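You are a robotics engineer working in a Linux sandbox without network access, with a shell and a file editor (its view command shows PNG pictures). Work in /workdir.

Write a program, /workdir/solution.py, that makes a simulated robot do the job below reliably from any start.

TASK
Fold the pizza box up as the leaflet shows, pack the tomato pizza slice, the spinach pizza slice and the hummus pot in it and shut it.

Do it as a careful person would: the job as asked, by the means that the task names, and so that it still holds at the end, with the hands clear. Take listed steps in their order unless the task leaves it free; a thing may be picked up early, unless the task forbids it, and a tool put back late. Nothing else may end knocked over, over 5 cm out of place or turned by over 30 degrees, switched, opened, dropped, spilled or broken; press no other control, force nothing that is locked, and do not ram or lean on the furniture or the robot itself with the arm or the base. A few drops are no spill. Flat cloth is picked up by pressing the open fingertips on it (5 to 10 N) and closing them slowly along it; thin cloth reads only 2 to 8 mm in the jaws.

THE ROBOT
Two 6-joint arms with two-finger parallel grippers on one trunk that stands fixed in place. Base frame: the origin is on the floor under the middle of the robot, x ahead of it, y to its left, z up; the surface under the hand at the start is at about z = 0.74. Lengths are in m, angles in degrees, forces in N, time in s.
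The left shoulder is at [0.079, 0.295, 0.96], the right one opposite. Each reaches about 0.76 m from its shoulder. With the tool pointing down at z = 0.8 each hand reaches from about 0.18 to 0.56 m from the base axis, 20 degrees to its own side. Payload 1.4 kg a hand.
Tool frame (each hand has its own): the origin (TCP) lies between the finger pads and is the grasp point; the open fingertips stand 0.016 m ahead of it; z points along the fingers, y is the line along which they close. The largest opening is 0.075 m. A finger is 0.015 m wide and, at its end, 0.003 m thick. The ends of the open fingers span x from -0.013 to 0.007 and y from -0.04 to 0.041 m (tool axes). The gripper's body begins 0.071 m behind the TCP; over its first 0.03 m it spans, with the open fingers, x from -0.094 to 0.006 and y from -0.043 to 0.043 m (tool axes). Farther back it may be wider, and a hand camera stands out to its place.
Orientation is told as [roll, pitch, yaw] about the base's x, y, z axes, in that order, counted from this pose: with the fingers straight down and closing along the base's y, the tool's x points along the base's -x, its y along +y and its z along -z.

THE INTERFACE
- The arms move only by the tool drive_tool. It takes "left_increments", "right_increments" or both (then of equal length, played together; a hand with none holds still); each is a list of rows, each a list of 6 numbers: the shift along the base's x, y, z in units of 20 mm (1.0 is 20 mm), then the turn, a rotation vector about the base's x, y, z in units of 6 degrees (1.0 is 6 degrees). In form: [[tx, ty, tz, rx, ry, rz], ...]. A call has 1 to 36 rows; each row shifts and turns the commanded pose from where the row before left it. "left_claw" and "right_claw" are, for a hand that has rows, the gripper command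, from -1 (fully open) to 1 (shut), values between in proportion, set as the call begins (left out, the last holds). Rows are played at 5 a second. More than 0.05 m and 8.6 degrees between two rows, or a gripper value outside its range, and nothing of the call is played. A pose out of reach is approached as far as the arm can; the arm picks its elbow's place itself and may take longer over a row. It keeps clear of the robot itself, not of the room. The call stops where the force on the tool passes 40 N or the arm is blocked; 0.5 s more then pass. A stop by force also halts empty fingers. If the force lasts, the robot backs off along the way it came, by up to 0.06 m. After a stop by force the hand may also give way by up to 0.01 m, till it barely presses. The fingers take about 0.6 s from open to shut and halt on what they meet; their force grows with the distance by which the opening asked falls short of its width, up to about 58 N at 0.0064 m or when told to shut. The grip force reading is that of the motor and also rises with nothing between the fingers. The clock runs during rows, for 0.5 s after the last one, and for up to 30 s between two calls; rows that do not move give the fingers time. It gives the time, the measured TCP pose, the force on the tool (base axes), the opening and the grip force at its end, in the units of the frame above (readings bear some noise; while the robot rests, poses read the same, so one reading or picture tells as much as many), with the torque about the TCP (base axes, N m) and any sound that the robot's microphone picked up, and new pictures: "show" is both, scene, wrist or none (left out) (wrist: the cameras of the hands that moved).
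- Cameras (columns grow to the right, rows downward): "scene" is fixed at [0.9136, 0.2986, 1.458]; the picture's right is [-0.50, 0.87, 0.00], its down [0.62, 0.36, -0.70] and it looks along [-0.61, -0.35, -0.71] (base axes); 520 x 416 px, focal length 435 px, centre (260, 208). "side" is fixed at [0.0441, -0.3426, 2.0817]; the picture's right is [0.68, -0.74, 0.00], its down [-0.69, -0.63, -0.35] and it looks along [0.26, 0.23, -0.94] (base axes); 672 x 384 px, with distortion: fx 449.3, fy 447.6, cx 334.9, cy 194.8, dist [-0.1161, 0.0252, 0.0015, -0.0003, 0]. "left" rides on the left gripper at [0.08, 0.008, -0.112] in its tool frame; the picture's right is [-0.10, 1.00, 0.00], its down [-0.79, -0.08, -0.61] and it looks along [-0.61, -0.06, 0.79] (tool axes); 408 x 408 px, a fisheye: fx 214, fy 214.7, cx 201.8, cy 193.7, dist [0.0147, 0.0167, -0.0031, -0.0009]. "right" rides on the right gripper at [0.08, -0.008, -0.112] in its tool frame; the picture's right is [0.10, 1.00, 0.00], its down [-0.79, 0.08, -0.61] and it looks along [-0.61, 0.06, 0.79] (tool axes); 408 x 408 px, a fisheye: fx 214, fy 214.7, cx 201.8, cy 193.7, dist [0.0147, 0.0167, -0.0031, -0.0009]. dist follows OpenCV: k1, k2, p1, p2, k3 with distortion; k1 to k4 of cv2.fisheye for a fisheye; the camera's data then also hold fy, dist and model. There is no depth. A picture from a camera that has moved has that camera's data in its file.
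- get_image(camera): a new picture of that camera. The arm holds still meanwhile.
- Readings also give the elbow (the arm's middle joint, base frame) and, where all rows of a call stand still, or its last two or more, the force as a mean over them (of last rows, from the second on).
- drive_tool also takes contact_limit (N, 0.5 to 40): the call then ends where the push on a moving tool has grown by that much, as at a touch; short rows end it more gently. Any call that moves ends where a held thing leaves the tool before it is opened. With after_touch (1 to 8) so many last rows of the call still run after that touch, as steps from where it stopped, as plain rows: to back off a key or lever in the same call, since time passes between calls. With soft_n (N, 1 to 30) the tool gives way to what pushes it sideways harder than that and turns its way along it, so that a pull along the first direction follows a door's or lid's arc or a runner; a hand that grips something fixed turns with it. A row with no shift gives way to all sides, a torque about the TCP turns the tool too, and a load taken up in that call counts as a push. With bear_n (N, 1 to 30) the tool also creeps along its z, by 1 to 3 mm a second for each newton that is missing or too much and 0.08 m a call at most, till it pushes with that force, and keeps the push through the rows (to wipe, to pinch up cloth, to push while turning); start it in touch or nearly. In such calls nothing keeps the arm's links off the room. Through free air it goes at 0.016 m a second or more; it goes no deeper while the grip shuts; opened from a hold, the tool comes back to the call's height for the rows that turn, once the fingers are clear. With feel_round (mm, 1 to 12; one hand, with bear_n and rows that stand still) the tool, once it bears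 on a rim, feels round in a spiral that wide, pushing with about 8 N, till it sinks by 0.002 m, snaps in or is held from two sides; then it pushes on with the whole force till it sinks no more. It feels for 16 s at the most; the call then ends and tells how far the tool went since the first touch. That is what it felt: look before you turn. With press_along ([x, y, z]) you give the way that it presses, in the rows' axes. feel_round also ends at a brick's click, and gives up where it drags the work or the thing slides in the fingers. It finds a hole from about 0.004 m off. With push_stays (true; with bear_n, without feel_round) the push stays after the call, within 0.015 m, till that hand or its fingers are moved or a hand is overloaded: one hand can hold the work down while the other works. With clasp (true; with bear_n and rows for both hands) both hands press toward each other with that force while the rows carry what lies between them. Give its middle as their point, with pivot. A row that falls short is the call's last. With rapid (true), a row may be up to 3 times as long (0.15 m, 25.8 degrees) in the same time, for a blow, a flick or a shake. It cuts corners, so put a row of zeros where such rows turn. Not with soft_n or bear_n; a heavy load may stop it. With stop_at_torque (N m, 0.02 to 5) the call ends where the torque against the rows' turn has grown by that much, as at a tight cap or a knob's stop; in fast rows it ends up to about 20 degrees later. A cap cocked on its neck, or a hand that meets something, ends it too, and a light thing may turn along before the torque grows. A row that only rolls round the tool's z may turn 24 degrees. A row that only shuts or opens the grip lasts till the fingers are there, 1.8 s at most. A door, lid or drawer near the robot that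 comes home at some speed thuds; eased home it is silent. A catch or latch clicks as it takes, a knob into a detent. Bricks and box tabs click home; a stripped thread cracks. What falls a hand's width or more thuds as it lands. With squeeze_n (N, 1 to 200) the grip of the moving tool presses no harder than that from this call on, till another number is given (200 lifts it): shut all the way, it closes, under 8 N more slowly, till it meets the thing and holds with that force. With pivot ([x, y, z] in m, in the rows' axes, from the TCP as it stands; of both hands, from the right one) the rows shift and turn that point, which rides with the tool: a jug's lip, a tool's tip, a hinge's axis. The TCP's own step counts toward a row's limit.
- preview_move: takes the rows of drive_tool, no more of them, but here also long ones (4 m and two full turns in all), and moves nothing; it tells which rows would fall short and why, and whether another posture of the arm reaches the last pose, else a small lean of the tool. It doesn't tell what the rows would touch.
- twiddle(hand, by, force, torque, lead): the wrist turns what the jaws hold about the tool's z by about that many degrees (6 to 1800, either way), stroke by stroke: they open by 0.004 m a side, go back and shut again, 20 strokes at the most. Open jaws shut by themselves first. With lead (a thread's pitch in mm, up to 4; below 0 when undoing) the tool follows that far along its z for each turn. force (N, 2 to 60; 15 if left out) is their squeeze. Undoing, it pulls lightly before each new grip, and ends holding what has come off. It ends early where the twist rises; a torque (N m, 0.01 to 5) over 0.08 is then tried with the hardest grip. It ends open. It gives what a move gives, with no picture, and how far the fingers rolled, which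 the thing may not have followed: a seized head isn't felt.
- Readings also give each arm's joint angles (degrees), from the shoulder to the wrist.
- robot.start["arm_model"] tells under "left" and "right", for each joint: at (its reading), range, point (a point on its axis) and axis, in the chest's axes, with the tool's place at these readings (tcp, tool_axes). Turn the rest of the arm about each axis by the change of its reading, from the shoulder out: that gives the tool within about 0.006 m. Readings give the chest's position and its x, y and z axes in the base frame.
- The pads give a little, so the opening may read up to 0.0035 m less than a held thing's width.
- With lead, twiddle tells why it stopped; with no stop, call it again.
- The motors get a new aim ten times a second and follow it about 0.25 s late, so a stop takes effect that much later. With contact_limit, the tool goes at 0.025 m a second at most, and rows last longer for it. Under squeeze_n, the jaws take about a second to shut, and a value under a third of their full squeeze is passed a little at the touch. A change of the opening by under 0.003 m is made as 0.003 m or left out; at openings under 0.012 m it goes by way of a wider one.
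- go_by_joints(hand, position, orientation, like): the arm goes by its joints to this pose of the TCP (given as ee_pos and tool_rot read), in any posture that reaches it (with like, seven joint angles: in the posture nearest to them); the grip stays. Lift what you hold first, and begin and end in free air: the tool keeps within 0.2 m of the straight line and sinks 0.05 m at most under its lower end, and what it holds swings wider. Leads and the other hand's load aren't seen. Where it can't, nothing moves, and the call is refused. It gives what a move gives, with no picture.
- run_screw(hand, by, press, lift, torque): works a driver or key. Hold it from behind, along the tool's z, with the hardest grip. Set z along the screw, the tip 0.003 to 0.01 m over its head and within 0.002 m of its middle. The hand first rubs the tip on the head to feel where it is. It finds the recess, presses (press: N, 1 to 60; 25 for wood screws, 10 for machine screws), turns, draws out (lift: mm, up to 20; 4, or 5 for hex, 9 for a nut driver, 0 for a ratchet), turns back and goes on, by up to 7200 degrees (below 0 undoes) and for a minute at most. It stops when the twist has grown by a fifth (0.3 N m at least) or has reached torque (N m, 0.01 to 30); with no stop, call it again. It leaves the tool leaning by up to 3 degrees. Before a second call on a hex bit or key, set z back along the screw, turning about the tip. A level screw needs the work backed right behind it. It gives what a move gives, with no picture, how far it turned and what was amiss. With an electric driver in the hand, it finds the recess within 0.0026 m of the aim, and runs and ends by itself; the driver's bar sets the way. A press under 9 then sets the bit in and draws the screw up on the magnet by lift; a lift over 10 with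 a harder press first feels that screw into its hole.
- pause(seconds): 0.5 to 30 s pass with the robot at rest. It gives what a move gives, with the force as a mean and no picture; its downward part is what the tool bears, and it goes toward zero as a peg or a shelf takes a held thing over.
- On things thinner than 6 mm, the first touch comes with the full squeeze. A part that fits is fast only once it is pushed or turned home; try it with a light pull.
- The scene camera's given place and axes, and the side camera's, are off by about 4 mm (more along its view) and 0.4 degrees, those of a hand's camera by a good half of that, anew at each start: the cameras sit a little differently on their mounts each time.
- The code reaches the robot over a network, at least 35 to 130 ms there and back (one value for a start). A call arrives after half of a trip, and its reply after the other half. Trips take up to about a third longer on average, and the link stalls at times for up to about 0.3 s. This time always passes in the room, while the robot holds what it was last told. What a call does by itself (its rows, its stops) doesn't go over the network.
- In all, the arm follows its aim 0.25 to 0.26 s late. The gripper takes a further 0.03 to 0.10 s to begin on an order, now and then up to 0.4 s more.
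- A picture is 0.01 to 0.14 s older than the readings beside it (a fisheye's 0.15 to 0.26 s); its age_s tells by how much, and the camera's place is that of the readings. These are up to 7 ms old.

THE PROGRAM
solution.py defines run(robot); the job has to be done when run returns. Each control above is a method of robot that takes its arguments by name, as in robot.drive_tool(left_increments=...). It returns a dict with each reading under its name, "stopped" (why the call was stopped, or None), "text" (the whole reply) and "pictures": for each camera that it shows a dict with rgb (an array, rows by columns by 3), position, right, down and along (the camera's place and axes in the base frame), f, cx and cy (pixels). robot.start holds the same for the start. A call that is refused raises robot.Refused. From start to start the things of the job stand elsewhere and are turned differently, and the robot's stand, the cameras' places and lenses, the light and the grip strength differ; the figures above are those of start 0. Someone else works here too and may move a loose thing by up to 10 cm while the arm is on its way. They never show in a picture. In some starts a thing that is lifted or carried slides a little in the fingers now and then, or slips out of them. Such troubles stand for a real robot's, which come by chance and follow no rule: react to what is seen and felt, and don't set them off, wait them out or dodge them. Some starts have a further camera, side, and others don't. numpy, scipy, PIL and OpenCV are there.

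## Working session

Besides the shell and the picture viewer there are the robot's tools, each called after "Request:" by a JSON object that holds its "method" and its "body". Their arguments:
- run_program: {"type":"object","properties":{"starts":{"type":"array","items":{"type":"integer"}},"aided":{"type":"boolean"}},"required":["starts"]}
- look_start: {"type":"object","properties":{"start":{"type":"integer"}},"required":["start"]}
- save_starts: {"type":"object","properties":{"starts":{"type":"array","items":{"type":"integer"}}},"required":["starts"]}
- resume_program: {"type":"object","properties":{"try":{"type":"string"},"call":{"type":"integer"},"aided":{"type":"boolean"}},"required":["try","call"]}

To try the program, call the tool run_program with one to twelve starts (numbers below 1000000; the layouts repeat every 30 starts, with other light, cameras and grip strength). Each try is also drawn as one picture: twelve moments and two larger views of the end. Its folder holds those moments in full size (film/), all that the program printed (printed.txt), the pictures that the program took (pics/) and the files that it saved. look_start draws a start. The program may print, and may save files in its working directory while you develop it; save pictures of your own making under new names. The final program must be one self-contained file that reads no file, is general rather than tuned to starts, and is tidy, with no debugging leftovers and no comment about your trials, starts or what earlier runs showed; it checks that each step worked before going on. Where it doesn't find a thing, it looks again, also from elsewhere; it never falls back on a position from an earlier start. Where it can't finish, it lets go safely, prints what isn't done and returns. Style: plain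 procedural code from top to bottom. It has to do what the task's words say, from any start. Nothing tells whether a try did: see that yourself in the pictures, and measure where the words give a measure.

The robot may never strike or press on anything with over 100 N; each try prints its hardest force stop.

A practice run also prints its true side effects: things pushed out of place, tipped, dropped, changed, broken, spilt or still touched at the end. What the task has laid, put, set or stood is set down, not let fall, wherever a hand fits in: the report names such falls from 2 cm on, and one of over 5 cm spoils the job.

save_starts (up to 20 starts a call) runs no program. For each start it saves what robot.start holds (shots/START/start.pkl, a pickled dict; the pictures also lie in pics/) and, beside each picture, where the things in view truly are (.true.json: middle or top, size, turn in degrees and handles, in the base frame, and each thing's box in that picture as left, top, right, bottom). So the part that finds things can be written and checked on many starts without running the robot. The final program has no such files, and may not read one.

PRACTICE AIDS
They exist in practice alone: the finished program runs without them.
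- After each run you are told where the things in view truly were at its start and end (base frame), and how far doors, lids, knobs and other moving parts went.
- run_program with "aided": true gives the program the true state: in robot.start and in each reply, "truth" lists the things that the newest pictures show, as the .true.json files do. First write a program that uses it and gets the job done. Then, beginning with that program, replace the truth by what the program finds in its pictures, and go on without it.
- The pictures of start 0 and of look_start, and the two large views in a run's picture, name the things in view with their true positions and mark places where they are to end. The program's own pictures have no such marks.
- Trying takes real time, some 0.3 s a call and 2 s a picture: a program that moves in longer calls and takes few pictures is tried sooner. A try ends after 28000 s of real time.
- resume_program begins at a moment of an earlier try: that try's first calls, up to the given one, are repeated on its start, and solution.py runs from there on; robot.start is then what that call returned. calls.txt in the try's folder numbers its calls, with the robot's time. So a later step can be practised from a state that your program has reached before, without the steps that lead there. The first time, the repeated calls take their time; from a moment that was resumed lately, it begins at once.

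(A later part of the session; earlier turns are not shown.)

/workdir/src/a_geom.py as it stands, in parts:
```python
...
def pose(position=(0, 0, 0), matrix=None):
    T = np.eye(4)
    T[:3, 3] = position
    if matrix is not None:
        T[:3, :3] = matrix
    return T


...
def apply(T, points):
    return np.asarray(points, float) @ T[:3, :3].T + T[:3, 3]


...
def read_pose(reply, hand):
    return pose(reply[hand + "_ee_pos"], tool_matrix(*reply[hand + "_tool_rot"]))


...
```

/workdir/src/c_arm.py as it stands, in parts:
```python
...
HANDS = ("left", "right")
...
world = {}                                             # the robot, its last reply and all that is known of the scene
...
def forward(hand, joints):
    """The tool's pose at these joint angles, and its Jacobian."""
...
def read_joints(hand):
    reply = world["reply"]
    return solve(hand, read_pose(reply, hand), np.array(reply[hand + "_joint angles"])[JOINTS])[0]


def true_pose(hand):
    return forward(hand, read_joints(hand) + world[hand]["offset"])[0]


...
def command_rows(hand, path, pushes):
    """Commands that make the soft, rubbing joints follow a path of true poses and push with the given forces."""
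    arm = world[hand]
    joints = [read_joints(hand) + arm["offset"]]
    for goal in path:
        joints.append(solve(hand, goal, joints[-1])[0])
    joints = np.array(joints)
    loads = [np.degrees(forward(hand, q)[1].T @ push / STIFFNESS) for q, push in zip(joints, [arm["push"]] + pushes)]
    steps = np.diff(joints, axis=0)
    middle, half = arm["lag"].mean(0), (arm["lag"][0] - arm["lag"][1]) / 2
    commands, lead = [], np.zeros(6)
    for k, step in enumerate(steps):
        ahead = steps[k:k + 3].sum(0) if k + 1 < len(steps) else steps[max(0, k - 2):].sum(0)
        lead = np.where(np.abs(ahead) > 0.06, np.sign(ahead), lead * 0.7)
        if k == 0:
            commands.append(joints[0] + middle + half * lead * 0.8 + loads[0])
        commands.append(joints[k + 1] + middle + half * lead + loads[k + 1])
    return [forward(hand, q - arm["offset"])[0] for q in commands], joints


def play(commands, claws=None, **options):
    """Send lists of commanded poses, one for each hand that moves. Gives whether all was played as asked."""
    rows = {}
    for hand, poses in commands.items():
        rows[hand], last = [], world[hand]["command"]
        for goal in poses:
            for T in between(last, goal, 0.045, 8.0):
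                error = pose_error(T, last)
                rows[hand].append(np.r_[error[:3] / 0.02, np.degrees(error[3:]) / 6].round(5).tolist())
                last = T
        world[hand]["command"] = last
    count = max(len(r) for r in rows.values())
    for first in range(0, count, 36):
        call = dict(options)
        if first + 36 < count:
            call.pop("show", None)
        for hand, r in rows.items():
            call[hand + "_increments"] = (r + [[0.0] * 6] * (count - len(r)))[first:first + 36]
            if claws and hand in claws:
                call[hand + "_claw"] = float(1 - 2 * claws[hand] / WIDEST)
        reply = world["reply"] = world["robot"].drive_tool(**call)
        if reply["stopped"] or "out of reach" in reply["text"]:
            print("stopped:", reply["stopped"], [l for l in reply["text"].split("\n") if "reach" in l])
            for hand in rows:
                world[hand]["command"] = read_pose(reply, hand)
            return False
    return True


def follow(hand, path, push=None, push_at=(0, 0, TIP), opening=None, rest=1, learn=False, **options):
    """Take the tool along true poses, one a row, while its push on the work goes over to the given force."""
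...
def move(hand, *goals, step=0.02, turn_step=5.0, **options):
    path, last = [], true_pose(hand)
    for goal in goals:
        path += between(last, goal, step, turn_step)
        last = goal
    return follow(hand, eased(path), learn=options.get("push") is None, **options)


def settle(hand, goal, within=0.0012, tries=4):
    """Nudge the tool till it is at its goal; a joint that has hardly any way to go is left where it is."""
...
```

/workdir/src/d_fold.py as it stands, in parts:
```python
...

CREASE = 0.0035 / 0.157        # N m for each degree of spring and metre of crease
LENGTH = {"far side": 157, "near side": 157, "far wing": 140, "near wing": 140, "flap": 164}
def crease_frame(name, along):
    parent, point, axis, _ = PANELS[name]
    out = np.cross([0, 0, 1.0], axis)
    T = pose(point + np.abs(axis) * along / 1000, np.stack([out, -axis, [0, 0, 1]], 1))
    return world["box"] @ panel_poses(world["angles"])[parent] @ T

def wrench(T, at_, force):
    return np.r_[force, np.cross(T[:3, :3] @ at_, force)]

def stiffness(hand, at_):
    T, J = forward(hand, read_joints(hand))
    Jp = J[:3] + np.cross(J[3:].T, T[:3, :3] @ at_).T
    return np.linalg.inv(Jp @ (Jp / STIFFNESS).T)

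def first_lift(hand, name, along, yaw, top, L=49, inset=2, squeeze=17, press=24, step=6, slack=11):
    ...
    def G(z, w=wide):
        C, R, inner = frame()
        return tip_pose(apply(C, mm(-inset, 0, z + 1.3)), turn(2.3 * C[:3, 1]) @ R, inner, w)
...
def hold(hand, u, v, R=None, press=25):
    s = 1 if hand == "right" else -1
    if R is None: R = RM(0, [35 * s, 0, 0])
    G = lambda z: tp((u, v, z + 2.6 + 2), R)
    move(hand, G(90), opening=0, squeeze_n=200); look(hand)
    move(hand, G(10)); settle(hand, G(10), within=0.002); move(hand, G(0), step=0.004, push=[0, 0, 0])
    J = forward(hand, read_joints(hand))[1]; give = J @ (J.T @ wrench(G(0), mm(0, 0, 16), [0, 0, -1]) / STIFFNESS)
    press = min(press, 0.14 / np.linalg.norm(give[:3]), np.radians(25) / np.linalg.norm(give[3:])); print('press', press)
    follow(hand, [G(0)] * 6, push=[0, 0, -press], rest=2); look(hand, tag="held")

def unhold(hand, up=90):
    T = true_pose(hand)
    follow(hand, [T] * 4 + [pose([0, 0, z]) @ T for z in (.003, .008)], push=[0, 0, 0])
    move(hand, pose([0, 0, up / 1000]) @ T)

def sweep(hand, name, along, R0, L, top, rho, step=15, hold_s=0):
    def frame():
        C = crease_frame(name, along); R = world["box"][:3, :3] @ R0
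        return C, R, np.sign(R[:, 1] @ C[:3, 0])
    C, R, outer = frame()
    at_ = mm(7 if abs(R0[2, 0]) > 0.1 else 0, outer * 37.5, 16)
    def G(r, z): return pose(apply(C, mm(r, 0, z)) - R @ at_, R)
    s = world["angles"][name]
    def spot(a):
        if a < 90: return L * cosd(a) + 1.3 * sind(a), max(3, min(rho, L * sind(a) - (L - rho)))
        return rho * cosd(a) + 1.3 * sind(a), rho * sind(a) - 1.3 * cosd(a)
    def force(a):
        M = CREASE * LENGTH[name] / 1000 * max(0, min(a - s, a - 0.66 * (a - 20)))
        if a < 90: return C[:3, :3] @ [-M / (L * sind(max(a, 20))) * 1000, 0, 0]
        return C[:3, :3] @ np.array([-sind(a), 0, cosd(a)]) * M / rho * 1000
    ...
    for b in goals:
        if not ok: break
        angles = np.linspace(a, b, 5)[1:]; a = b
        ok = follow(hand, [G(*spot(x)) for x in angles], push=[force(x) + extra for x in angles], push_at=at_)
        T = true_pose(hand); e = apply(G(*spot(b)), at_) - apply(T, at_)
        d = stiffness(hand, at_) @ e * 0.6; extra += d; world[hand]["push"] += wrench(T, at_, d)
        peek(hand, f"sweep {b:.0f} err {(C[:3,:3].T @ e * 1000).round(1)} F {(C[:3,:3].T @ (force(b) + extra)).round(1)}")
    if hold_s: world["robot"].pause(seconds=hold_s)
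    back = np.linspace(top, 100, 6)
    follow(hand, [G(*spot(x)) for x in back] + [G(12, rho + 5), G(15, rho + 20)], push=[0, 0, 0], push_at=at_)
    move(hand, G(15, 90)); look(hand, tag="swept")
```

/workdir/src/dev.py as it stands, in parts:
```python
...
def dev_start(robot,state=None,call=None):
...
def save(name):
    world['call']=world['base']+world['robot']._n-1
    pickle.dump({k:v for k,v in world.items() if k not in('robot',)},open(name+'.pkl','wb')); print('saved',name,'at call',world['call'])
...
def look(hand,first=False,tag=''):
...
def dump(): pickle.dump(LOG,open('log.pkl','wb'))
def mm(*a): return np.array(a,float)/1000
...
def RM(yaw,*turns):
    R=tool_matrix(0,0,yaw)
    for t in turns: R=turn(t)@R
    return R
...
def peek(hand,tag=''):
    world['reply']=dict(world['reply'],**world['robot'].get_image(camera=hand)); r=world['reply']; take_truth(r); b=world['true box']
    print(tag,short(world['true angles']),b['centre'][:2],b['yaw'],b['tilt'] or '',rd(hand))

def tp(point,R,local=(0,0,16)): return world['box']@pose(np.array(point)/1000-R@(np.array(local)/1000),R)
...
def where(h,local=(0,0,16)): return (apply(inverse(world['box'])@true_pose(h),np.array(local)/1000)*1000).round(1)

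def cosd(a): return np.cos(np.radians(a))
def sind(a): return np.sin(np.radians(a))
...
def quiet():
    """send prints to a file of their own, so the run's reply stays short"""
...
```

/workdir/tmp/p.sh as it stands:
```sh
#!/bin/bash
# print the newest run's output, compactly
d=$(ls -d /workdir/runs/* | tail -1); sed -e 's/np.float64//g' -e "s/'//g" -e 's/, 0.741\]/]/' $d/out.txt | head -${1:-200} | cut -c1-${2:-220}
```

```bash
cd /workdir; python3 - <<'EOF'
s=open('src/c_arm.py').read()
s=s.replace('''    steps = np.diff(joints, axis=0)
''','''    loads = [load / max(1.0, np.abs(load).max() / 12.5) for load in loads]
    steps = np.diff(joints, axis=0)
''')
s=s.replace('''            for hand in rows:
                world[hand]["command"] = read_pose(reply, hand)
''','''            for hand in HANDS if reply["stopped"] else rows:
                world[hand].update(command=read_pose(reply, hand), push=np.zeros(6))
''')
open('src/c_arm.py','w').write(s)
s=open('src/d_fold.py').read()
s=s.replace("0.0035 / 0.157","0.0052 / 0.157")
a=s.index('    J = forward(hand, read_joints(hand))[1]; give'); b=s.index('    follow(hand, [G(0)] * 6, push')
s=s[:a]+s[b:]
s=s.replace('''        if a < 90: return L * cosd(a) + 1.3 * sind(a), max(3, min(rho, L * sind(a) - (L - rho)))
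''','''        if a < 90: return L * cosd(a) + 1.3 * sind(a), max(3, min(rho, L * sind(a) - (L - rho + 2)))
''')
s=s.replace("    back = np.linspace(top, 100, 6)\n","    if not ok: raise SystemExit\n    back = np.linspace(top, 100, 6)\n")
s=s.replace("push=[0, 0, 0], push_at=at_)\n    move(hand, G(15, 90))","push=[force(top) * max(0, (x - 100) / (top - 100)) for x in back] + [np.zeros(3)] * 2, push_at=at_)\n    move(hand, G(15, 90))")
open('src/d_fold.py','w').write(s)
EOF
cat > solution.py <<'EOF'
import sys; sys.path.insert(0,'/workdir/src')
from d_fold import *
print=quiet()
def run(robot):
    dev_start(robot,'/workdir/runs/025_start28/b.pkl')
    move('right',tp((0,-100,120),RM(90,[28,0,0])))
    hold('left',10,50); save('c')
    sweep('right','near side',-35,RM(90,[28,0,0]),49,156,38); save('d')
    move('right',tp((0,-100,120),RM(90,[28,0,0])))
    unhold('left',40); hold('left',-50,50); save('c2')
    sweep('right','far side',-35,RM(90,[28,0,0]),49,156,38,hold_s=30); save('e')
    dump()
EOF
```

```text
(no output)
```

Request:
{"method": "resume_program", "body": {"try": "025_start28", "call": 53, "aided": true}}

```text
start 28: the program ran to its end; ended at 219 s after 84 calls; force stops 0; side effects: pz box is still touched; picture: runs/027_start28/film.png
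truly, at the start (base frame, m): pizza box middle [0.387, -0.124, 0.741], turned -176.0 degrees; tomato pizza slice middle [0.326, 0.181, 0.748], turned -153.0 degrees; pizza box inside top [0.387, -0.126, 0.743], turned -176.0 degrees; spinach pizza slice middle [0.573, 0.091, 0.748], turned 11.0 degrees; hummus pot middle [0.711, 0.115, 0.75], turned -168.0 degrees; pizza box right side middle [0.271, -0.133, 0.741], turned to 0.0 degrees (shut 90.0, open 0.0); burner body middle [0.463, 0.58, 0.788], turned -90.0 degrees; pizza box right front ear middle [0.263, -0.026, 0.741], turned to -0.0 degrees (shut 90.0, open 0.0); small flame crown middle [0.298, 0.412, 0.75], turned -90.0 degrees; pizza box front wall middle [0.379, -0.018, 0.741], turned to -0.0 degrees (shut 90.0, open 0.0); pizza box wall top middle [0.377, 0.01, 0.741], turned to -0.0 degrees (shut 90.0, open 0.0); pizza box right back ear middle [0.28, -0.238, 0.741], turned to 0.0 degrees (shut 90.0, open 0.0); pizza box back wall middle [0.395, -0.23, 0.741], turned to -0.0 degrees (shut 90.0, open 0.0); pizza box inner wall middle [0.375, 0.037, 0.741], turned to 0.0 degrees (shut 90.0, open 0.0); enamel ring middle [0.408, 0.377, 0.747], turned -90.0 degrees; small enamel disc middle [0.298, 0.34, 0.747], turned -90.0 degrees
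truly, at the end (base frame, m): pizza box middle [0.384, -0.124, 0.741], turned -175.0 degrees; tomato pizza slice middle [0.326, 0.181, 0.748], turned -153.0 degrees; pizza box inside top [0.384, -0.126, 0.743], turned -175.0 degrees; spinach pizza slice middle [0.573, 0.091, 0.748], turned 11.0 degrees; hummus pot middle [0.711, 0.115, 0.75], turned -168.0 degrees; pizza box right side middle [0.292, -0.132, 0.766], turned to 90.0 degrees (shut 90.0, open 0.0); pizza box front wall middle [0.374, -0.018, 0.742], turned to 0.1 degrees (shut 90.0, open 0.0); pizza box right front ear middle [0.267, -0.032, 0.766], turned to -35.6 degrees (shut 90.0, open 0.0); pizza box left side middle [0.478, -0.116, 0.766], turned to 81.3 degrees (shut 90.0, open 0.0); pizza box wall top middle [0.372, 0.01, 0.742], turned to -0.0 degrees (shut 90.0, open 0.0); pizza box left back ear middle [0.488, -0.221, 0.766], turned to -1.2 degrees (shut 90.0, open 0.0); pizza box inner wall middle [0.37, 0.037, 0.742], turned to -0.0 degrees (shut 90.0, open 0.0); pizza box back wall middle [0.393, -0.23, 0.742], turned to 0.0 degrees (shut 90.0, open 0.0); pizza box left front ear middle [0.47, -0.009, 0.766], turned to -1.2 degrees (shut 90.0, open 0.0); pizza box right back ear middle [0.285, -0.234, 0.766], turned to -35.6 degrees (shut 90.0, open 0.0); pizza box left lid wing middle [0.507, -0.325, 0.742], turned to 0.0 degrees (shut 90.0, open 0.0)
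truly, parts that move: pizza box right side turns from 90 (shut) to 0 (open) degrees: 0 at the start, 0 to 159.2 on the way, 90 at the end; pizza box right front ear turns from 90 (shut) to 0 (open) degrees: -0 at the start, -72.5 to -0 on the way, -35.6 at the end; pizza box front wall turns from 90 (shut) to 0 (open) degrees: -0 at the start, -0 to 0.1 on the way, 0.1 at the end; pizza box wall top turns from 90 (shut) to 0 (open) degrees: -0 at the start, -0 to -0 on the way, -0 at the end; pizza box right back ear turns from 90 (shut) to 0 (open) degrees: 0 at the start, -72.5 to 0.1 on the way, -35.6 at the end; pizza box back wall turns from 90 (shut) to 0 (open) degrees: -0 at the start, -0 to 0.1 on the way, 0 at the end; pizza box inner wall turns from 90 (shut) to 0 (open) degrees: 0 at the start, 0 to 0 on the way, -0 at the end; pizza box right lid wing turns from 90 (shut) to 0 (open) degrees: 0 at the start, 0 to 0 on the way, 0 at the end
```

```bash
cd /workdir; tmp/p.sh 80 200
```

```text
look  left 266 / 281 corr [ 3.7  9.6 -5.3] tips [[13.7, 60.0, 90.3], [13.7, 60.0, 90.3]] {ns: 16, fs: 16} [0.384, -0.124] -175.0 0 F [-7.2, 4.6, 1.3] g 43.6
look held left 200 / 208 corr [ 2.5 -3.6  5.8] tips [[10.4, 50.5, 5.0], [10.4, 50.5, 5.0]] {ns: 16, fs: 16} [0.384, -0.124] -175.0 0 F [-1.8, 1.4, 22.1] g 43.1
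saved c at call 60
look  right 104 / 135 corr [1.2 1.1 2.1] tips [[-73.6, -28.5, 32.8], [-148.7, -28.0, 32.9]] {ns: 16, fs: 16} [0.384, -0.124] -175.0 0 F [0.3, 1.2, 3.2] g 0.0
sweep 30 err [-1.2  0.8  0.1] F [-3.1  0.2  0.2] {ns: 21, fs: 16} [0.384, -0.124] -175.0  w 75.1 g 0.1 F [-5.4, 2.1, -3.8]
sweep 44 err [-3.2  0.6 -0. ] F [-4.6  0.4  0.3] {ns: 34, fs: 16} [0.384, -0.124] -175.0  w 75.1 g 0.2 F [-6.4, 1.7, -4.9]
sweep 58 err [-7.3  0.1  1.3] F [-4.9  0.7  1.3] {ns: 43, fs: 16} [0.384, -0.124] -175.0  w 75.1 g 0.0 F [-12.7, 0.0, 0.5]
sweep 72 err [-7.3  0.3 -2.4] F [-5.5  0.6  0. ] {ns: 59, fs: 16} [0.384, -0.124] -175.0  w 75.1 g 0.1 F [-12.6, -0.6, 2.4]
sweep 86 err [13.7  0.9 -4.9] F [-5.   0.  -2.1] {ns: 101, fs: 16} [0.384, -0.124] -175.0  w 75.1 g 0.4 F [-9.5, -0.2, 4.2]
sweep 100 err [18.   1.1  1.4] F [-5.6  0.3 -1.7] {ns: 122, fs: 16} [0.384, -0.124] -175.0  w 75.1 g 0.4 F [-10.4, 0.3, 2.5]
sweep 114 err [18.6 -0.1  1.1] F [-4.5  0.4 -2.1] {ns: 134, fs: 16} [0.385, -0.124] -175.0  w 75.1 g 0.3 F [-9.0, 0.0, 2.4]
sweep 128 err [12.6  0.2 -1.1] F [-3.3  0.3 -4.1] {ns: 138, nfe: -6, nbe: -6, fs: 16} [0.385, -0.124] -175.0  w 75.1 g 0.1 F [-9.6, -0.5, 6.2]
sweep 142 err [ 8.3  0.2 -4.3] F [-2.  -0.1 -7.7] {ns: 143, nfe: -18, nbe: -18, fs: 16} [0.385, -0.124] -175.0  w 75.1 g 0.1 F [-8.3, -0.1, 10.4]
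sweep 156 err [ 4.7  0.4 -8.5] F [ -0.3  -0.9 -12.9] {ns: 149, nfe: -34, nbe: -34, fs: 16} [0.385, -0.124] -175.0  w 75.1 g 0.1 F [-3.9, -0.7, 16.5]
sweep 156 err [ 7.5  1.7 -1.4] F [  0.1  -0.8 -13.2] {ns: 159, nfe: -72, nbe: -72, fs: 16} [0.385, -0.124] -175.0  w 75.1 g 0.1 F [0.5, -0.6, 12.9]
look swept right 176 / 190 corr [ 0.8 -1.6  0.4] tips [[-29.8, -31.1, 95.3], [-104.9, -30.7, 95.2]] {ns: 90, nfe: -36, nbe: -36, fs: 16} [0.385, -0.124] -175.0 0 F [0.7, -1.9, -4.7] g 0.0
saved d at call 94
look  left 241 / 273 corr [-0.8  3.9 -7.1] tips [[-47.7, 54.0, 85.5], [-47.7, 54.0, 85.5]] {ns: 90, nfe: -36, nbe: -36, fs: 16} [0.384, -0.124] -175.0 0 F [6.4, -3.8, -2.7] g 42.9
look held left 207 / 228 corr [ 3.5 -5.   6.8] tips [[-50.3, 50.2, 4.3], [-50.3, 50.2, 4.3]] {ns: 90, nfe: -36, nbe: -36, fs: 16} [0.384, -0.124] -175.0 0 F [-1.0, 1.6, 20.9] g 42.9
saved c2 at call 103
look  right 136 / 145 corr [-3.4 -2.9 -4.7] tips [[145.8, -32.2, 30.1], [70.7, -32.2, 30.2]] {ns: 90, nfe: -36, nbe: -36, fs: 16} [0.384, -0.124] -175.0 0 F [-0.2, 0.5, 3.4] g 0.1
sweep 30 err [0.5 1.5 3.2] F [-3.2  0.   0.7] {ns: 90, nfe: -36, nbe: -36, fs: 22} [0.384, -0.124] -175.0  w 75.1 g 0.3 F [11.9, 0.3, -2.2]
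sweep 44 err [-0.3  1.7  2.7] F [-4.8  0.1  1.3] {ns: 90, nfe: -36, nbe: -36, fs: 35} [0.384, -0.124] -175.0  w 75.1 g 0.3 F [11.8, 0.4, -2.8]
sweep 58 err [-3.   1.9  2.9] F [-5.2  0.1  2.3] {ns: 90, nfe: -36, nbe: -36, fs: 47} [0.384, -0.124] -175.0  w 75.1 g 0.3 F [12.2, -0.1, -4.3]
sweep 72 err [ 1.9  2.2 -1.8] F [-4.9  0.4  1.5] {ns: 90, nfe: -36, nbe: -36, fs: 68} [0.384, -0.124] -175.0  w 75.1 g 0.0 F [11.3, -0.4, -2.1]
sweep 86 err [ 2.4  2.2 -2.4] F [-4.7  0.8  0.5] {ns: 90, nfe: -36, nbe: -36, fs: 82} [0.384, -0.124] -175.0  w 75.1 g 0.2 F [10.0, -0.8, -0.9]
sweep 100 err [17.9  2.1  4.3] F [-5.3  1.  -0.9] {ns: 90, nfe: -36, nbe: -36, fs: 120} [0.384, -0.124] -175.0  w 75.1 g 0.4 F [7.6, -1.7, 0.4]
sweep 114 err [17.3  2.4  7.6] F [-4.6  1.  -2. ] {ns: 90, nfe: -36, nbe: -36, fs: 135} [0.384, -0.124] -175.0  w 75.1 g 0.2 F [10.1, -0.7, 1.0]
sweep 128 err [9.9 2.6 3.9] F [-3.7  1.1 -3.7] {ns: 90, nfe: -36, nbe: -36, fs: 136, fbe: -2, ffe: -2} [0.384, -0.124] -175.0  w 75.1 g 0.1 F [9.3, -1.2, 2.5]
sweep 142 err [ 3.9  2.3 -1.2] F [-2.2  1.5 -6.5] {ns: 90, nfe: -36, nbe: -36, fs: 137, fbe: -5, ffe: -5} [0.384, -0.124] -175.0  w 75.1 g 0.0 F [5.9, -2.3, 5.6]
sweep 156 err [-8.6 -1.1 -0.9] F [-1.5  1.3 -7.3] {ns: 90, nfe: -36, nbe: -36, fs: 138, fbe: -7, ffe: -7} [0.384, -0.124] -175.0  w 75.1 g 0.1 F [1.6, -2.1, 10.2]
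sweep 156 err [-8.8 -0.9 -1.2] F [-2.4  1.1 -6.5] {ns: 90, nfe: -36, nbe: -36, fs: 137, fbe: -7, ffe: -7} [0.384, -0.124] -175.0  w 75.1 g 0.5 F [3.4, -1.9, 5.4]
look swept right 108 / 147 corr [0.9 1.9 0.2] tips [[108.3, -25.6, 90.8], [33.2, -26.2, 91.3]] {ns: 90, nfe: -36, nbe: -36, fs: 81, fbe: -1, ffe: -1} [0.384, -0.124] -175.0 0 F [-0.5, -0.2, -3.9] g 0.
saved e at call 137
```

```bash
cd /workdir; python3 - <<'EOF'
s=open('src/d_fold.py').read()
s=s[:s.index('def sweep')]
s=s.replace("0.0052 / 0.157","0.0042 / 0.157")
s+='''def moment(a, s, length):
    return CREASE * length / 1000 * max(0, min(a - s, a - 0.66 * (a - 20)))

def bear(hand, poses, forces, at_, rows=4, gain=0.4, tag="", **options):
    extra = np.zeros(3)
    for k in range(0, len(poses), rows):
        if not follow(hand, poses[k:k + rows], push=[f + extra for f in forces[k:k + rows]], push_at=at_, **options): raise SystemExit
        T = true_pose(hand); e = apply(poses[k:k + rows][-1], at_) - apply(T, at_)
        d = np.clip(stiffness(hand, at_) @ e * gain, -1, 1); extra += d; world[hand]["push"] += wrench(T, at_, d)
        B = world["box"][:3, :3].T
        peek(hand, f"{tag} at {where(hand, at_ * 1000)} err {(B @ e * 1000).round(1)} F {(B @ world[hand]['push'][:3]).round(1)}")

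def sweep(hand, name, along, R0, L, top):
    def frame():
        C = crease_frame(name, along); R = world["box"][:3, :3] @ R0
        return C, R, np.sign(R[:, 1] @ C[:3, 0])
    C, R, outer = frame()
    at_ = mm(7 if abs(R0[2, 0]) > 0.1 else 0, outer * 37.5, 16)
    def G(r, z): return pose(apply(C, mm(r, 0, z)) - R @ at_, R)
    s = world["angles"][name]
    def rho(a): return L * np.interp(a, [90, 135], [0.62, 0.7])
    def spot(a):
        if a < 90: return L * cosd(a) + 1.3 * sind(a), max(3, min(rho(a), L * sind(a) - 12))
        return rho(a) * cosd(a) + 1.3 * sind(a), rho(a) * sind(a) - 1.3 * cosd(a)
    def force(a):
        M = moment(a, s, LENGTH[name]) * 1000
        if a < 90: return C[:3, :3] @ [-M / (L * sind(max(a, 20))) - 1.2, 0, 0]
        return C[:3, :3] @ np.array([-sind(a), 0, cosd(a)]) * M / rho(a)
    r0, z0 = spot(s); r0 += 9
    move(hand, G(r0, 70), opening=WIDEST, squeeze_n=200); move(hand, G(r0, L * sind(s) + 15)); look(hand); C, R, outer = frame()
    move(hand, G(r0, z0 + 1), step=0.008); settle(hand, G(r0, z0), within=0.002)
    move(hand, G(*spot(s)), step=0.004)
    angles = list(np.linspace(s, top, 32)) + [top] * 4
    bear(hand, [G(*spot(a)) for a in angles], [force(a) for a in angles], at_, tag=name)
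    back = np.linspace(top, 90, 6); f = world[hand]["push"][:3]
    follow(hand, [G(*spot(x)) for x in back] + [G(14, 33), G(22, 40)], push=[f * (x - 90) / (top - 90) for x in back] + [np.zeros(3)] * 2, push_at=at_)
    move(hand, G(24, 90)); look(hand, tag="swept")

def ear(hand, side, end, gap=18, lean=25):
    su, sv = (1 if side == "far" else -1), (1 if end == "front" else -1)
    name = f"{side} {end} ear"
    R = RM(-90 * sv, [-lean * sv, 0, 0]); inner = -np.sign(R[0, 1]) * su
    def G(u, v, z, w=75): return tp((su * u, sv * v, z), R, (0, inner * w / 2, 16))
    def spot(p, rho=38): return 94 - rho * sind(p), 78.3 + rho * cosd(p)
    s = world["angles"].get(name, 0); p0 = s - 42
    move(hand, G(*spot(p0), 100), opening=WIDEST, squeeze_n=200); move(hand, G(*spot(p0), 65)); look(hand)
    move(hand, G(*spot(p0), 29), step=0.01)
    ps = np.linspace(p0, 125, 24); B = world["box"][:3, :3]
    bear(hand, [G(*spot(p), 29) for p in ps], [B @ [-su * cosd(p + 15), -sv * sind(p + 15), 0] * moment(p + 15, s, 44) / 0.038 for p in ps], mm(0, inner * 37.5, 16), rows=6, tag=name)
    for w, u, v in ((55, 63, 52), (38, 68, 47), (27, 72, 46), (gap, 94.3 - gap, 46)):
        follow(hand, [G(u, v, 29, w)] * 3, opening=w / 1000, push=B @ [su * 1.5 * (w > 30), 0, 0])
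        peek(hand, f"  squeeze {where(hand, (0, inner * w / 2, 16))}")
    for w, u, v in ((38, 66, 50), (60, 56, 70)):
        follow(hand, [G(u, v, 31, w)] * 3, opening=w / 1000)
    move(hand, G(56, 95, 34, 60), G(56, 100, 100, 60)); look(hand, tag="ear")
'''
open('src/d_fold.py','w').write(s)
EOF
cat > solution.py <<'EOF'
import sys; sys.path.insert(0,'/workdir/src')
from d_fold import *
print=quiet()
def run(robot):
    dev_start(robot,'/workdir/runs/025_start28/b.pkl')
    first_lift('right','inner',0,0,42,L=47)
    first_lift('right','flap',0,0,42,L=40)
    first_lift('right','far wing',-220,90,42,L=40.6)
    first_lift('right','near wing',-220,90,42,L=40.6); save('lifted')
    move('right',tp((0,-100,120),RM(90,[28,0,0])))
    hold('left',10,50)
    sweep('right','near side',-35,RM(90,[28,0,0]),49,139)
    move('right',tp((0,-100,120),RM(90,[28,0,0])))
    unhold('left',40); hold('left',-50,50)
    sweep('right','far side',-35,RM(90,[28,0,0]),49,139); save('sides')
    dump()
EOF
```

```text
(no output)
```

Request:
{"method": "resume_program", "body": {"try": "025_start28", "call": 53, "aided": true}}

```text
start 28: the program ran to its end; ended at 328 s after 172 calls; force stops 0; side effects: pz box is still touched; picture: runs/028_start28/film.png
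truly, at the start (base frame, m): pizza box middle [0.387, -0.124, 0.741], turned -176.0 degrees; tomato pizza slice middle [0.326, 0.181, 0.748], turned -153.0 degrees; pizza box inside top [0.387, -0.126, 0.743], turned -176.0 degrees; spinach pizza slice middle [0.573, 0.091, 0.748], turned 11.0 degrees; hummus pot middle [0.711, 0.115, 0.75], turned -168.0 degrees; pizza box right side middle [0.271, -0.133, 0.741], turned to 0.0 degrees (shut 90.0, open 0.0); burner body middle [0.463, 0.58, 0.788], turned -90.0 degrees; pizza box right front ear middle [0.263, -0.026, 0.741], turned to -0.0 degrees (shut 90.0, open 0.0); small flame crown middle [0.298, 0.412, 0.75], turned -90.0 degrees; pizza box front wall middle [0.379, -0.018, 0.741], turned to -0.0 degrees (shut 90.0, open 0.0); pizza box wall top middle [0.377, 0.01, 0.741], turned to -0.0 degrees (shut 90.0, open 0.0); pizza box right back ear middle [0.28, -0.238, 0.741], turned to 0.0 degrees (shut 90.0, open 0.0); pizza box back wall middle [0.395, -0.23, 0.741], turned to -0.0 degrees (shut 90.0, open 0.0); pizza box inner wall middle [0.375, 0.037, 0.741], turned to 0.0 degrees (shut 90.0, open 0.0); enamel ring middle [0.408, 0.377, 0.747], turned -90.0 degrees; small enamel disc middle [0.298, 0.34, 0.747], turned -90.0 degrees
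truly, at the end (base frame, m): pizza box middle [0.383, -0.128, 0.741], turned -175.0 degrees; tomato pizza slice middle [0.326, 0.181, 0.748], turned -153.0 degrees; pizza box inside top [0.383, -0.13, 0.743], turned -175.0 degrees; spinach pizza slice middle [0.573, 0.091, 0.748], turned 11.0 degrees; hummus pot middle [0.711, 0.115, 0.75], turned -168.0 degrees; pizza box front wall middle [0.375, -0.022, 0.742], turned to 0.1 degrees (shut 90.0, open 0.0); pizza box right front ear middle [0.277, -0.03, 0.765], turned to -7.4 degrees (shut 90.0, open 0.0); pizza box right side middle [0.289, -0.136, 0.766], turned to 83.2 degrees (shut 90.0, open 0.0); pizza box left side middle [0.479, -0.12, 0.766], turned to 78.9 degrees (shut 90.0, open 0.0); pizza box wall top middle [0.372, 0.005, 0.742], turned to 0.1 degrees (shut 90.0, open 0.0); pizza box left back ear middle [0.488, -0.226, 0.765], turned to -1.1 degrees (shut 90.0, open 0.0); pizza box inner wall middle [0.37, 0.032, 0.747], turned to 13.5 degrees (shut 90.0, open 0.0); pizza box back wall middle [0.392, -0.234, 0.741], turned to 0.0 degrees (shut 90.0, open 0.0); pizza box left front ear middle [0.471, -0.013, 0.765], turned to -1.0 degrees (shut 90.0, open 0.0); pizza box right back ear middle [0.294, -0.241, 0.765], turned to -7.4 degrees (shut 90.0, open 0.0); pizza box left lid wing middle [0.505, -0.329, 0.746], turned to 13.0 degrees (shut 90.0, open 0.0)
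truly, parts that move: pizza box right side turns from 90 (shut) to 0 (open) degrees: 0 at the start, 0 to 143.7 on the way, 83.2 at the end; pizza box right front ear turns from 90 (shut) to 0 (open) degrees: -0 at the start, -20.8 to -0 on the way, -7.4 at the end; pizza box front wall turns from 90 (shut) to 0 (open) degrees: -0 at the start, -0.3 to 0.1 on the way, 0.1 at the end; pizza box wall top turns from 90 (shut) to 0 (open) degrees: -0 at the start, -0.6 to 7.2 on the way, 0.1 at the end; pizza box right back ear turns from 90 (shut) to 0 (open) degrees: 0 at the start, -20.7 to 0.1 on the way, -7.4 at the end; pizza box back wall turns from 90 (shut) to 0 (open) degrees: -0 at the start, -0.1 to 0.1 on the way, 0 at the end; pizza box inner wall turns from 90 (shut) to 0 (open) degrees: 0 at the start, 0 to 38.2 on the way, 13.5 at the end; pizza box right lid wing turns from 90 (shut) to 0 (open) degrees: 0 at the start, 0 to 31.5 on the way, 11.7 at the end
```

```bash
cd /workdir; tmp/p.sh 90 170 | grep -v '^look  \|pressed\|roll [0-9]'
```

```text
closed {ns: 16, fs: 16} [0.384, -0.123] -175.0  w 48.7 g 8.4 F [4.7, 8.0, 10.5]
gripped {ns: 16, fs: 16} [0.384, -0.123] -175.0  w 48.4 g 15.2 F [-3.7, -1.1, 18.7]
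rolled 42 {ns: 16, top: 5, inner: 38, fs: 16} [0.384, -0.123] -175.0  w 43.5 g 16.1 F [-1.9, 1.8, 20.8]
closed {ns: 16, inner: 14, fs: 16, flap: 1} [0.385, -0.129] -175.0  w 37.4 g 7.2 F [2.2, -3.2, 10.9]
gripped {ns: 16, inner: 14, fs: 16, flap: 1} [0.385, -0.129] -175.0  w 37.1 g 15.5 F [-1.6, -1.6, 19.2]
rolled 42 {ns: 16, inner: 14, fs: 16, flap: 43} [0.385, -0.129] -175.0  w 36.2 g 16.0 F [0.8, -0.5, 22.9]
closed {ns: 16, inner: 14, fs: 16, fw: 2, flap: 16} [0.384, -0.129] -175.0  w 37.1 g 7.5 F [6.6, -0.2, 10.5]
gripped {ns: 16, inner: 14, fs: 16, fw: 2, flap: 16} [0.384, -0.129] -175.0  w 36.8 g 15.7 F [-3.4, 0.3, 19.3]
rolled 42 {ns: 16, inner: 14, fs: 16, fw: 43, flap: 16} [0.384, -0.129] -175.0  w 36.0 g 16.5 F [-6.6, 3.3, 24.5]
closed {ns: 16, inner: 14, fs: 16, fw: 13, nw: 1, flap: 16} [0.383, -0.129] -175.0  w 40.3 g 10.1 F [-5.1, 0.1, 16.3]
gripped {ns: 16, inner: 14, fs: 16, fw: 13, nw: 1, flap: 16} [0.383, -0.129] -175.0  w 40.0 g 15.4 F [-1.7, -1.4, 23.3]
rolled 36 {ns: 16, inner: 14, fs: 16, fw: 13, nw: 12, flap: 16} [0.383, -0.129] -176.0  w 12.2 g 0.0 F [-0.7, -0.5, 16.7]
saved lifted at call 155
look held left 207 / 220 corr [ 3.9 -4.4  6.9] tips [[10.9, 50.1, 4.7], [10.9, 50.1, 4.7]] {ns: 16, inner: 14, fs: 16, fw: 13, nw: 12, flap: 16} [0.384, -0.128] -175.0 0 
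near side at [-135.7  -35.    11.5] err [0.2 0.  0.6] F [ 3.4 -0.1  0.3] {ns: 20, inner: 14, fs: 16, fw: 13, nw: 12, flap: 16} [0.384, -0.128] -175.0  w 75.1 g 1.5 F [-5.
near side at [-129.7  -35.2   22.5] err [1.9 0.2 0.7] F [ 4.7 -0.1  0.6] {ns: 35, inner: 14, fs: 16, fw: 13, nw: 12, flap: 16} [0.384, -0.128] -175.0  w 75.1 g 0.8 F [-5.
near side at [-124.1  -35.4   30.2] err [6.6 0.4 1.3] F [ 4.9 -0.3  1.2] {ns: 46, inner: 14, fs: 16, fw: 13, nw: 12, flap: 16} [0.384, -0.128] -175.0  w 75.1 g 0.7 F [-12
near side at [-121.5  -35.5   31.9] err [16.4  0.5 -0.2] F [ 5.7 -0.4  1.3] {ns: 49, inner: 14, fs: 16, fw: 13, nw: 12, flap: 16} [0.384, -0.128] -175.0  w 75.1 g 1.2 F [
near side at [-87.2 -34.9  40.1] err [-4.9 -0.1 -8.3] F [7.  0.3 0.1] {ns: 108, inner: 14, fs: 16, fw: 13, nw: 12, flap: 16} [0.384, -0.128] -175.0  w 75.1 g 0.8 F [-7.4,
near side at [-59.1 -34.   34.2] err [-24.2  -1.   -2. ] F [ 6.2  0.3 -1.5] {ns: 135, nfe: -1, nbe: -1, inner: 14, fs: 16, fw: 13, nw: 12, flap: 16} [0.384, -0.128] -175.
near side at [-57.6 -33.8  32.4] err [-16.8  -1.2  -2.6] F [ 5.1  0.3 -3.6] {ns: 138, nfe: -6, nbe: -6, inner: 14, fs: 16, fw: 13, nw: 12, flap: 16} [0.384, -0.128] -175.
near side at [-55.  -34.   29.3] err [-11.4  -1.   -4.5] F [ 3.7  0.6 -6.4] {ns: 143, nfe: -19, nbe: -19, inner: 14, fs: 16, fw: 13, nw: 12, flap: 16} [0.384, -0.128] -17
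near side at [-55.7 -33.3  29. ] err [-10.8  -1.7  -4.2] F [ 3.4  0.7 -7.4] {ns: 144, nfe: -21, nbe: -21, inner: 14, fs: 16, fw: 13, nw: 12, flap: 16} [0.384, -0.128] -17
look swept right 151 / 157 corr [-0.1 -0.4  0.2] tips [[-40.0, -28.5, 94.9], [-114.8, -28.2, 94.4]] {ns: 83, nfe: -8, nbe: -7, inner: 14, fs: 16, fw: 13, nw: 12, flap: 16
look held left 192 / 209 corr [ 4.5 -5.7  7.2] tips [[-49.4, 50.8, 4.2], [-49.4, 50.8, 4.2]] {ns: 83, nfe: -7, nbe: -7, inner: 14, fs: 16, fw: 13, nw: 12, flap: 16} [0.38
far side at [133.7 -36.3   9.9] err [1.7 1.3 2.3] F [-3.4  0.   0.2] {ns: 83, nfe: -7, nbe: -7, inner: 14, fs: 22, fw: 13, nw: 12, flap: 16} [0.384, -0.128] -175.0  w 75.
far side at [127.4 -36.1  20.4] err [0.4 1.1 2.8] F [-4.8  0.   0.7] {ns: 83, nfe: -7, nbe: -7, inner: 14, fs: 36, fw: 13, nw: 12, flap: 16} [0.384, -0.128] -175.0  w 75.
far side at [119.2 -36.5  28.8] err [-1.8  1.5  2.7] F [-5.   0.   1.2] {ns: 83, nfe: -7, nbe: -7, inner: 14, fs: 50, fw: 13, nw: 12, flap: 16} [0.384, -0.128] -175.0  w 
far side at [106.4 -36.5  36.3] err [-1.3  1.5 -4.6] F [-4.8  0.3  0.4] {ns: 83, nfe: -7, nbe: -7, inner: 14, fs: 67, fw: 13, nw: 12, flap: 16} [0.383, -0.128] -175.0  w 
far side at [ 84.9 -35.8  33.3] err [ 7.2  0.8 -1.5] F [-5.7  0.5 -0.5] {ns: 83, nfe: -7, nbe: -7, inner: 14, fs: 93, fw: 13, nw: 12, flap: 16} [0.383, -0.128] -175.0  w 
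far side at [ 67.2 -35.9  27.6] err [16.1  0.9  4.5] F [-5.2  0.5 -2.4] {ns: 83, nfe: -7, nbe: -7, inner: 14, fs: 127, fw: 13, nw: 12, flap: 16} [0.383, -0.128] -175.0  w
far side at [ 63.6 -35.9  24.8] err [10.9  0.9  5.1] F [-4.4  0.4 -3.9] {ns: 83, nfe: -7, nbe: -7, inner: 14, fs: 135, fbe: -1, ffe: -1, fw: 13, nw: 12, flap: 16} [0.383,
far side at [ 62.8 -36.1  23.6] err [3.7 1.1 1.2] F [-3.3  0.5 -5.7] {ns: 83, nfe: -7, nbe: -7, inner: 14, fs: 136, fbe: -3, ffe: -3, fw: 13, nw: 12, flap: 16} [0.383, -0
far side at [ 62.8 -36.1  23.3] err [3.7 1.1 1.5] F [-3.2  0.5 -5.7] {ns: 83, nfe: -7, nbe: -7, inner: 14, fs: 136, fbe: -4, ffe: -4, fw: 13, nw: 12, flap: 16} [0.383, -0
look swept right 118 / 124 corr [ 0.   0.4 -0.2] tips [[114.8, -27.5, 90.0], [40.1, -28.3, 90.8]] {ns: 83, nfe: -7, nbe: -7, inner: 14, fs: 79, fbe: -1, ffe: -1, fw: 13, 
saved sides at call 225
```

```bash
cd /workdir; cat >> src/dev.py <<'EOF'

SEEN={}
def short(a):
    out={}
    for k,v in a.items():
        if abs(v-SEEN.get(k,0))>0.9: SEEN[k]=v; out["".join(w[0] for w in k.split()) if " " in k else k]=round(float(v))
    return out
EOF
cat > solution.py <<'EOF'
import sys; sys.path.insert(0,'/workdir/src')
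from d_fold import *
print=quiet()
def run(robot):
    dev_start(robot,'/workdir/runs/028_start28/sides.pkl')
    move('right',tp((0,-130,120),RM(90,[28,0,0])))
    unhold('left',70); hold('left',-20,112)
    ear('right','far','back'); ear('right','near','back'); save('backears')
    unhold('left',90); move('left',tp((0,160,130),RM(-90,[-25,0,0])))
    move('right',tp((-20,-130,120),RM(0,[35,0,0]))); hold('right',-20,-114)
    ear('left','far','front'); ear('left','near','front'); save('ears')
    dump()
EOF
```

```text
(no output)
```

Request:
{"method": "resume_program", "body": {"try": "028_start28", "call": 225, "aided": true}}

```text
start 28: the program ran to its end; ended at 471 s after 102 calls; force stops 0; side effects: pz box back is still touched; picture: runs/029_start28/film.png
truly, at the start (base frame, m): pizza box middle [0.387, -0.124, 0.741], turned -176.0 degrees; tomato pizza slice middle [0.326, 0.181, 0.748], turned -153.0 degrees; pizza box inside top [0.387, -0.126, 0.743], turned -176.0 degrees; spinach pizza slice middle [0.573, 0.091, 0.748], turned 11.0 degrees; hummus pot middle [0.711, 0.115, 0.75], turned -168.0 degrees; pizza box right side middle [0.271, -0.133, 0.741], turned to 0.0 degrees (shut 90.0, open 0.0); burner body middle [0.463, 0.58, 0.788], turned -90.0 degrees; pizza box right front ear middle [0.263, -0.026, 0.741], turned to -0.0 degrees (shut 90.0, open 0.0); small flame crown middle [0.298, 0.412, 0.75], turned -90.0 degrees; pizza box front wall middle [0.379, -0.018, 0.741], turned to -0.0 degrees (shut 90.0, open 0.0); pizza box wall top middle [0.377, 0.01, 0.741], turned to -0.0 degrees (shut 90.0, open 0.0); pizza box right back ear middle [0.28, -0.238, 0.741], turned to 0.0 degrees (shut 90.0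, open 0.0); pizza box back wall middle [0.395, -0.23, 0.741], turned to -0.0 degrees (shut 90.0, open 0.0); pizza box inner wall middle [0.375, 0.037, 0.741], turned to 0.0 degrees (shut 90.0, open 0.0); enamel ring middle [0.408, 0.377, 0.747], turned -90.0 degrees; small enamel disc middle [0.298, 0.34, 0.747], turned -90.0 degrees
truly, at the end (base frame, m): pizza box middle [0.376, -0.127, 0.742], turned -172.0 degrees; tomato pizza slice middle [0.326, 0.181, 0.748], turned -153.0 degrees; pizza box inside top [0.377, -0.128, 0.743], turned -172.0 degrees; spinach pizza slice middle [0.573, 0.091, 0.748], turned 11.0 degrees; hummus pot middle [0.711, 0.115, 0.75], turned -168.0 degrees; pizza box back wall middle [0.391, -0.232, 0.741], turned to 0.1 degrees (shut 90.0, open 0.0); pizza box right back ear middle [0.298, -0.244, 0.766], turned to 1.3 degrees (shut 90.0, open 0.0); pizza box lid middle [0.405, -0.332, 0.741], turned to 0.0 degrees (shut 90.0, open 0.0); pizza box right front ear middle [0.264, -0.034, 0.766], turned to -7.3 degrees (shut 90.0, open 0.0); pizza box left back ear middle [0.483, -0.218, 0.766], turned to 5.7 degrees (shut 90.0, open 0.0); pizza box right lid wing middle [0.301, -0.35, 0.745], turned to 11.7 degrees (shut 90.0, open 0.0); pizza box right side middle [0.283, -0.14, 0.766], turned to 83.1 degrees (shut 90.0, open 0.0); pizza box left lid wing middle [0.51, -0.321, 0.746], turned to 13.1 degrees (shut 90.0, open 0.0); pizza box left side middle [0.472, -0.113, 0.766], turned to 79.0 degrees (shut 90.0, open 0.0); pizza box lid flap middle [0.418, -0.427, 0.747], turned to 16.1 degrees (shut 90.0, open 0.0); pizza box front wall middle [0.362, -0.021, 0.742], turned to -0.4 degrees (shut 90.0, open 0.0)
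truly, parts that move: pizza box right side turns from 90 (shut) to 0 (open) degrees: 0 at the start, 0 to 143.7 on the way, 83.1 at the end; pizza box right front ear turns from 90 (shut) to 0 (open) degrees: -0 at the start, -20.8 to -0 on the way, -7.3 at the end; pizza box front wall turns from 90 (shut) to 0 (open) degrees: -0 at the start, -3 to 2 on the way, -0.4 at the end; pizza box wall top turns from 90 (shut) to 0 (open) degrees: -0 at the start, -0.6 to 7.2 on the way, 0.1 at the end; pizza box right back ear turns from 90 (shut) to 0 (open) degrees: 0 at the start, -20.7 to 11.4 on the way, 1.3 at the end; pizza box back wall turns from 90 (shut) to 0 (open) degrees: -0 at the start, -5.9 to 0.4 on the way, 0.1 at the end; pizza box inner wall turns from 90 (shut) to 0 (open) degrees: 0 at the start, 0 to 38.2 on the way, 13.4 at the end; pizza box right lid wing turns from 90 (shut) to 0 (open) degrees: 0 at the start, 0 to 31.5 on the way, 11.7 at the end
```

```bash
cd /workdir; tmp/p.sh 90 150 | grep -v '^look  \|pressed\|roll [0-9]'
```

```text
look held left 208 / 225 corr [ 2.4 -2.6  5.7] tips [[-20.4, 112.1, 5.2], [-20.4, 112.1, 5.2]] {} [0.383, -0.128] -175.0 0 F [0.5, -0.8, 17.8] g 42.6
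far back ear at [  98.6 -114.8   26. ] err [-0.3 -1.3  3. ] F [-0.3 -0.1  0.4] {fs: 86, fbe: 5} [0.383, -0.128] -175.0  w 74.8 g 0.0 F [10.3, 1.0, -1.
far back ear at [  77.8 -110.1   28.2] err [-6.8  1.6  0.8] F [-1.   0.7  0.6] {front: 1, back: -2, fs: 102, fbe: 16} [0.383, -0.128] -175.0 1 w 74.8 
far back ear at [ 76.8 -97.4  31. ] err [-20.4  13.3  -2. ] F [-1.1  2.2  0.5] {back: -5, fs: 106, fbe: 21, lid: 2} [0.383, -0.128] -175.0 2 w 74.5 g 
far back ear at [ 82.6 -56.9  34.4] err [-19.8   0.4  -5.4] F [-0.6  2.1  0.1] {front: 0, back: 0, fbe: 7, lid: 0} [0.383, -0.128] -175.0  w 74.8 g 0.
  squeeze [ 82.6 -52.4  34.2] {fs: 108} [0.383, -0.128] -175.0  w 54.5 g 0.1 F [9.4, -0.4, -1.5]
  squeeze [ 85.6 -51.2  29.4] {fs: 105} [0.383, -0.128] -175.0  w 37.4 g 0.1 F [8.0, -0.6, -0.3]
  squeeze [ 84.7 -49.5  29.6] {} [0.383, -0.128] -175.0  w 27.3 g 0.1 F [9.2, 0.3, -3.4]
  squeeze [ 85.4 -48.5  28.8] {fs: 103} [0.383, -0.128] -175.0  w 18.0 g 0.1 F [3.6, -0.9, 1.9]
look ear right 140 / 172 corr [ 1.7  1.4 -0.3] tips [[124.1, -92.3, 97.4], [64.4, -94.2, 97.6]] {fs: 79} [0.379, -0.13, 0.742] -177.0 0 F [-0.2, 0.5, 
stopped: None ["right hand out of reach, approached as far as the arm can: row 4 (row 4: the arm would meet the robots body; short by 0.003 m and 0.0 
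near back ear at [-101.7 -114.    25.5] err [ 0.2 -1.6  3.5] F [-0.3 -0.6  1. ] {ns: 89, nbe: 5} [0.379, -0.13] -177.0  w 74.8 g 0.0 F [-4.1, 3.2, 1.1
near back ear at [ -83.8 -112.4   23.3] err [11.1  2.6  5.7] F [0.1 0.1 2. ] {ns: 109, nbe: 11, back: -3, lid: 2} [0.379, -0.13] -177.0 1 w 74.5 g 0.1
near back ear at [ -83.  -100.6   19.2] err [26.4 15.3  9.8] F [-0.   1.7  3. ] {ns: 121, front: 1, back: -6, lid: 4} [0.379, -0.129] -177.0 1 w 74.5 
near back ear at [-88.7 -63.7  22.9] err [25.8  7.2  6.1] F [-0.4  1.8  3. ] {ns: 115, front: 0, nbe: 2, back: 0, lid: 0} [0.38, -0.129] -177.0  w 74.
  squeeze [-86.2 -55.6  21.2] {ns: 122} [0.38, -0.129] -177.0  w 54.5 g 0.0 F [-6.8, -3.6, 3.1]
  squeeze [-92.3 -52.3  23.2] {ns: 107} [0.38, -0.129] -177.0  w 38.3 g 0.0 F [-2.1, -2.7, -1.0]
  squeeze [-91.3 -51.9  25.3] {ns: 105} [0.38, -0.129] -177.0  w 27.0 g 0.0 F [-4.3, -1.7, -0.7]
  squeeze [-91.2 -50.4  25.1] {ns: 106} [0.38, -0.129] -177.0  w 17.7 g 0.1 F [-8.0, -1.4, 2.3]
look ear right 206 / 215 corr [2.4 0.3 5.2] tips [[-60.9, -97.1, 105.3], [-120.6, -94.8, 104.3]] {ns: 83} [0.384, -0.129, 0.742] -175.0 0 F [0.4, 1.9,
saved backears at call 284
look held right 184 / 206 corr [-0.9  3.9  2.3] tips [[-20.5, -113.6, 4.9], [-20.5, -113.6, 4.9]] {} [0.384, -0.128] -175.0 0 F [-1.5, 0.7, 23.2] g 41
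far front ear at [ 99.7 114.4  26.4] err [-1.4  1.7  2.6] F [-0.4  0.2  0.4] {fs: 85, ffe: 6} [0.384, -0.128] -175.0  w 74.8 g 0.0 F [7.4, -3.0, -2.6]
far front ear at [ 81.  113.4  26.6] err [-10.   -4.9   2.4] F [-1.3 -0.8  0.7] {front: -2, fs: 101, ffe: 15} [0.384, -0.128] -175.0  w 74.8 g 0.0 F [
far front ear at [ 78.7 103.8  32.4] err [-22.3 -19.6  -3.4] F [-1.5 -2.3 -0.1] {front: -3, ffe: 22} [0.384, -0.128] -175.0 1 w 74.8 g 0.0 F [-6.3, 13
far front ear at [85.9 83.7 34.5] err [-23.1 -27.2  -5.5] F [-1.2 -3.1 -1.1] {ffe: 18} [0.385, -0.129] -175.0 1 w 74.8 g 0.0 F [-8.6, 16.3, 2.2]
  squeeze [88.  51.9 34.2] {front: 0, fs: 105, ffe: 7} [0.385, -0.129] -175.0  w 54.5 g 0.0 F [7.1, -2.4, -1.3]
  squeeze [88.3 47.8 31.4] {} [0.385, -0.129] -175.0  w 38.3 g 0.0 F [3.6, 0.0, 2.1]
  squeeze [88.3 46.7 31.7] {} [0.385, -0.129] -175.0  w 27.3 g 0.0 F [10.1, -3.7, -1.0]
  squeeze [88.4 46.5 31.5] {} [0.385, -0.129] -175.0  w 18.0 g 0.0 F [11.6, -7.0, -1.3]
look ear left 143 / 215 corr [ 0.8  0.6 -3.1] tips [[71.3, 97.6, 92.3], [131.0, 94.7, 92.0]] {fs: 79, fbe: 6} [0.376, -0.127, 0.742] -172.0 0 F [0.2, 
stopped: stopped in row 17 (left hand): the arm was blocked (arm near the robots body); the commanded pose is now the measured one []
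stopped: None ["left hand out of reach, approached as far as the arm can: row 1 (row 1: the arm would meet the robots body; short by 0.005 m and 1.0 d
stopped: None ["left hand out of reach, approached as far as the arm can: row 1 (row 1: the arm would meet the robots body; short by 0.007 m and 1.0 d
stopped: None ["left hand out of reach, approached as far as the arm can: row 1 (row 1: the arm would meet the robots body; short by 0.006 m and 1.0 d
```

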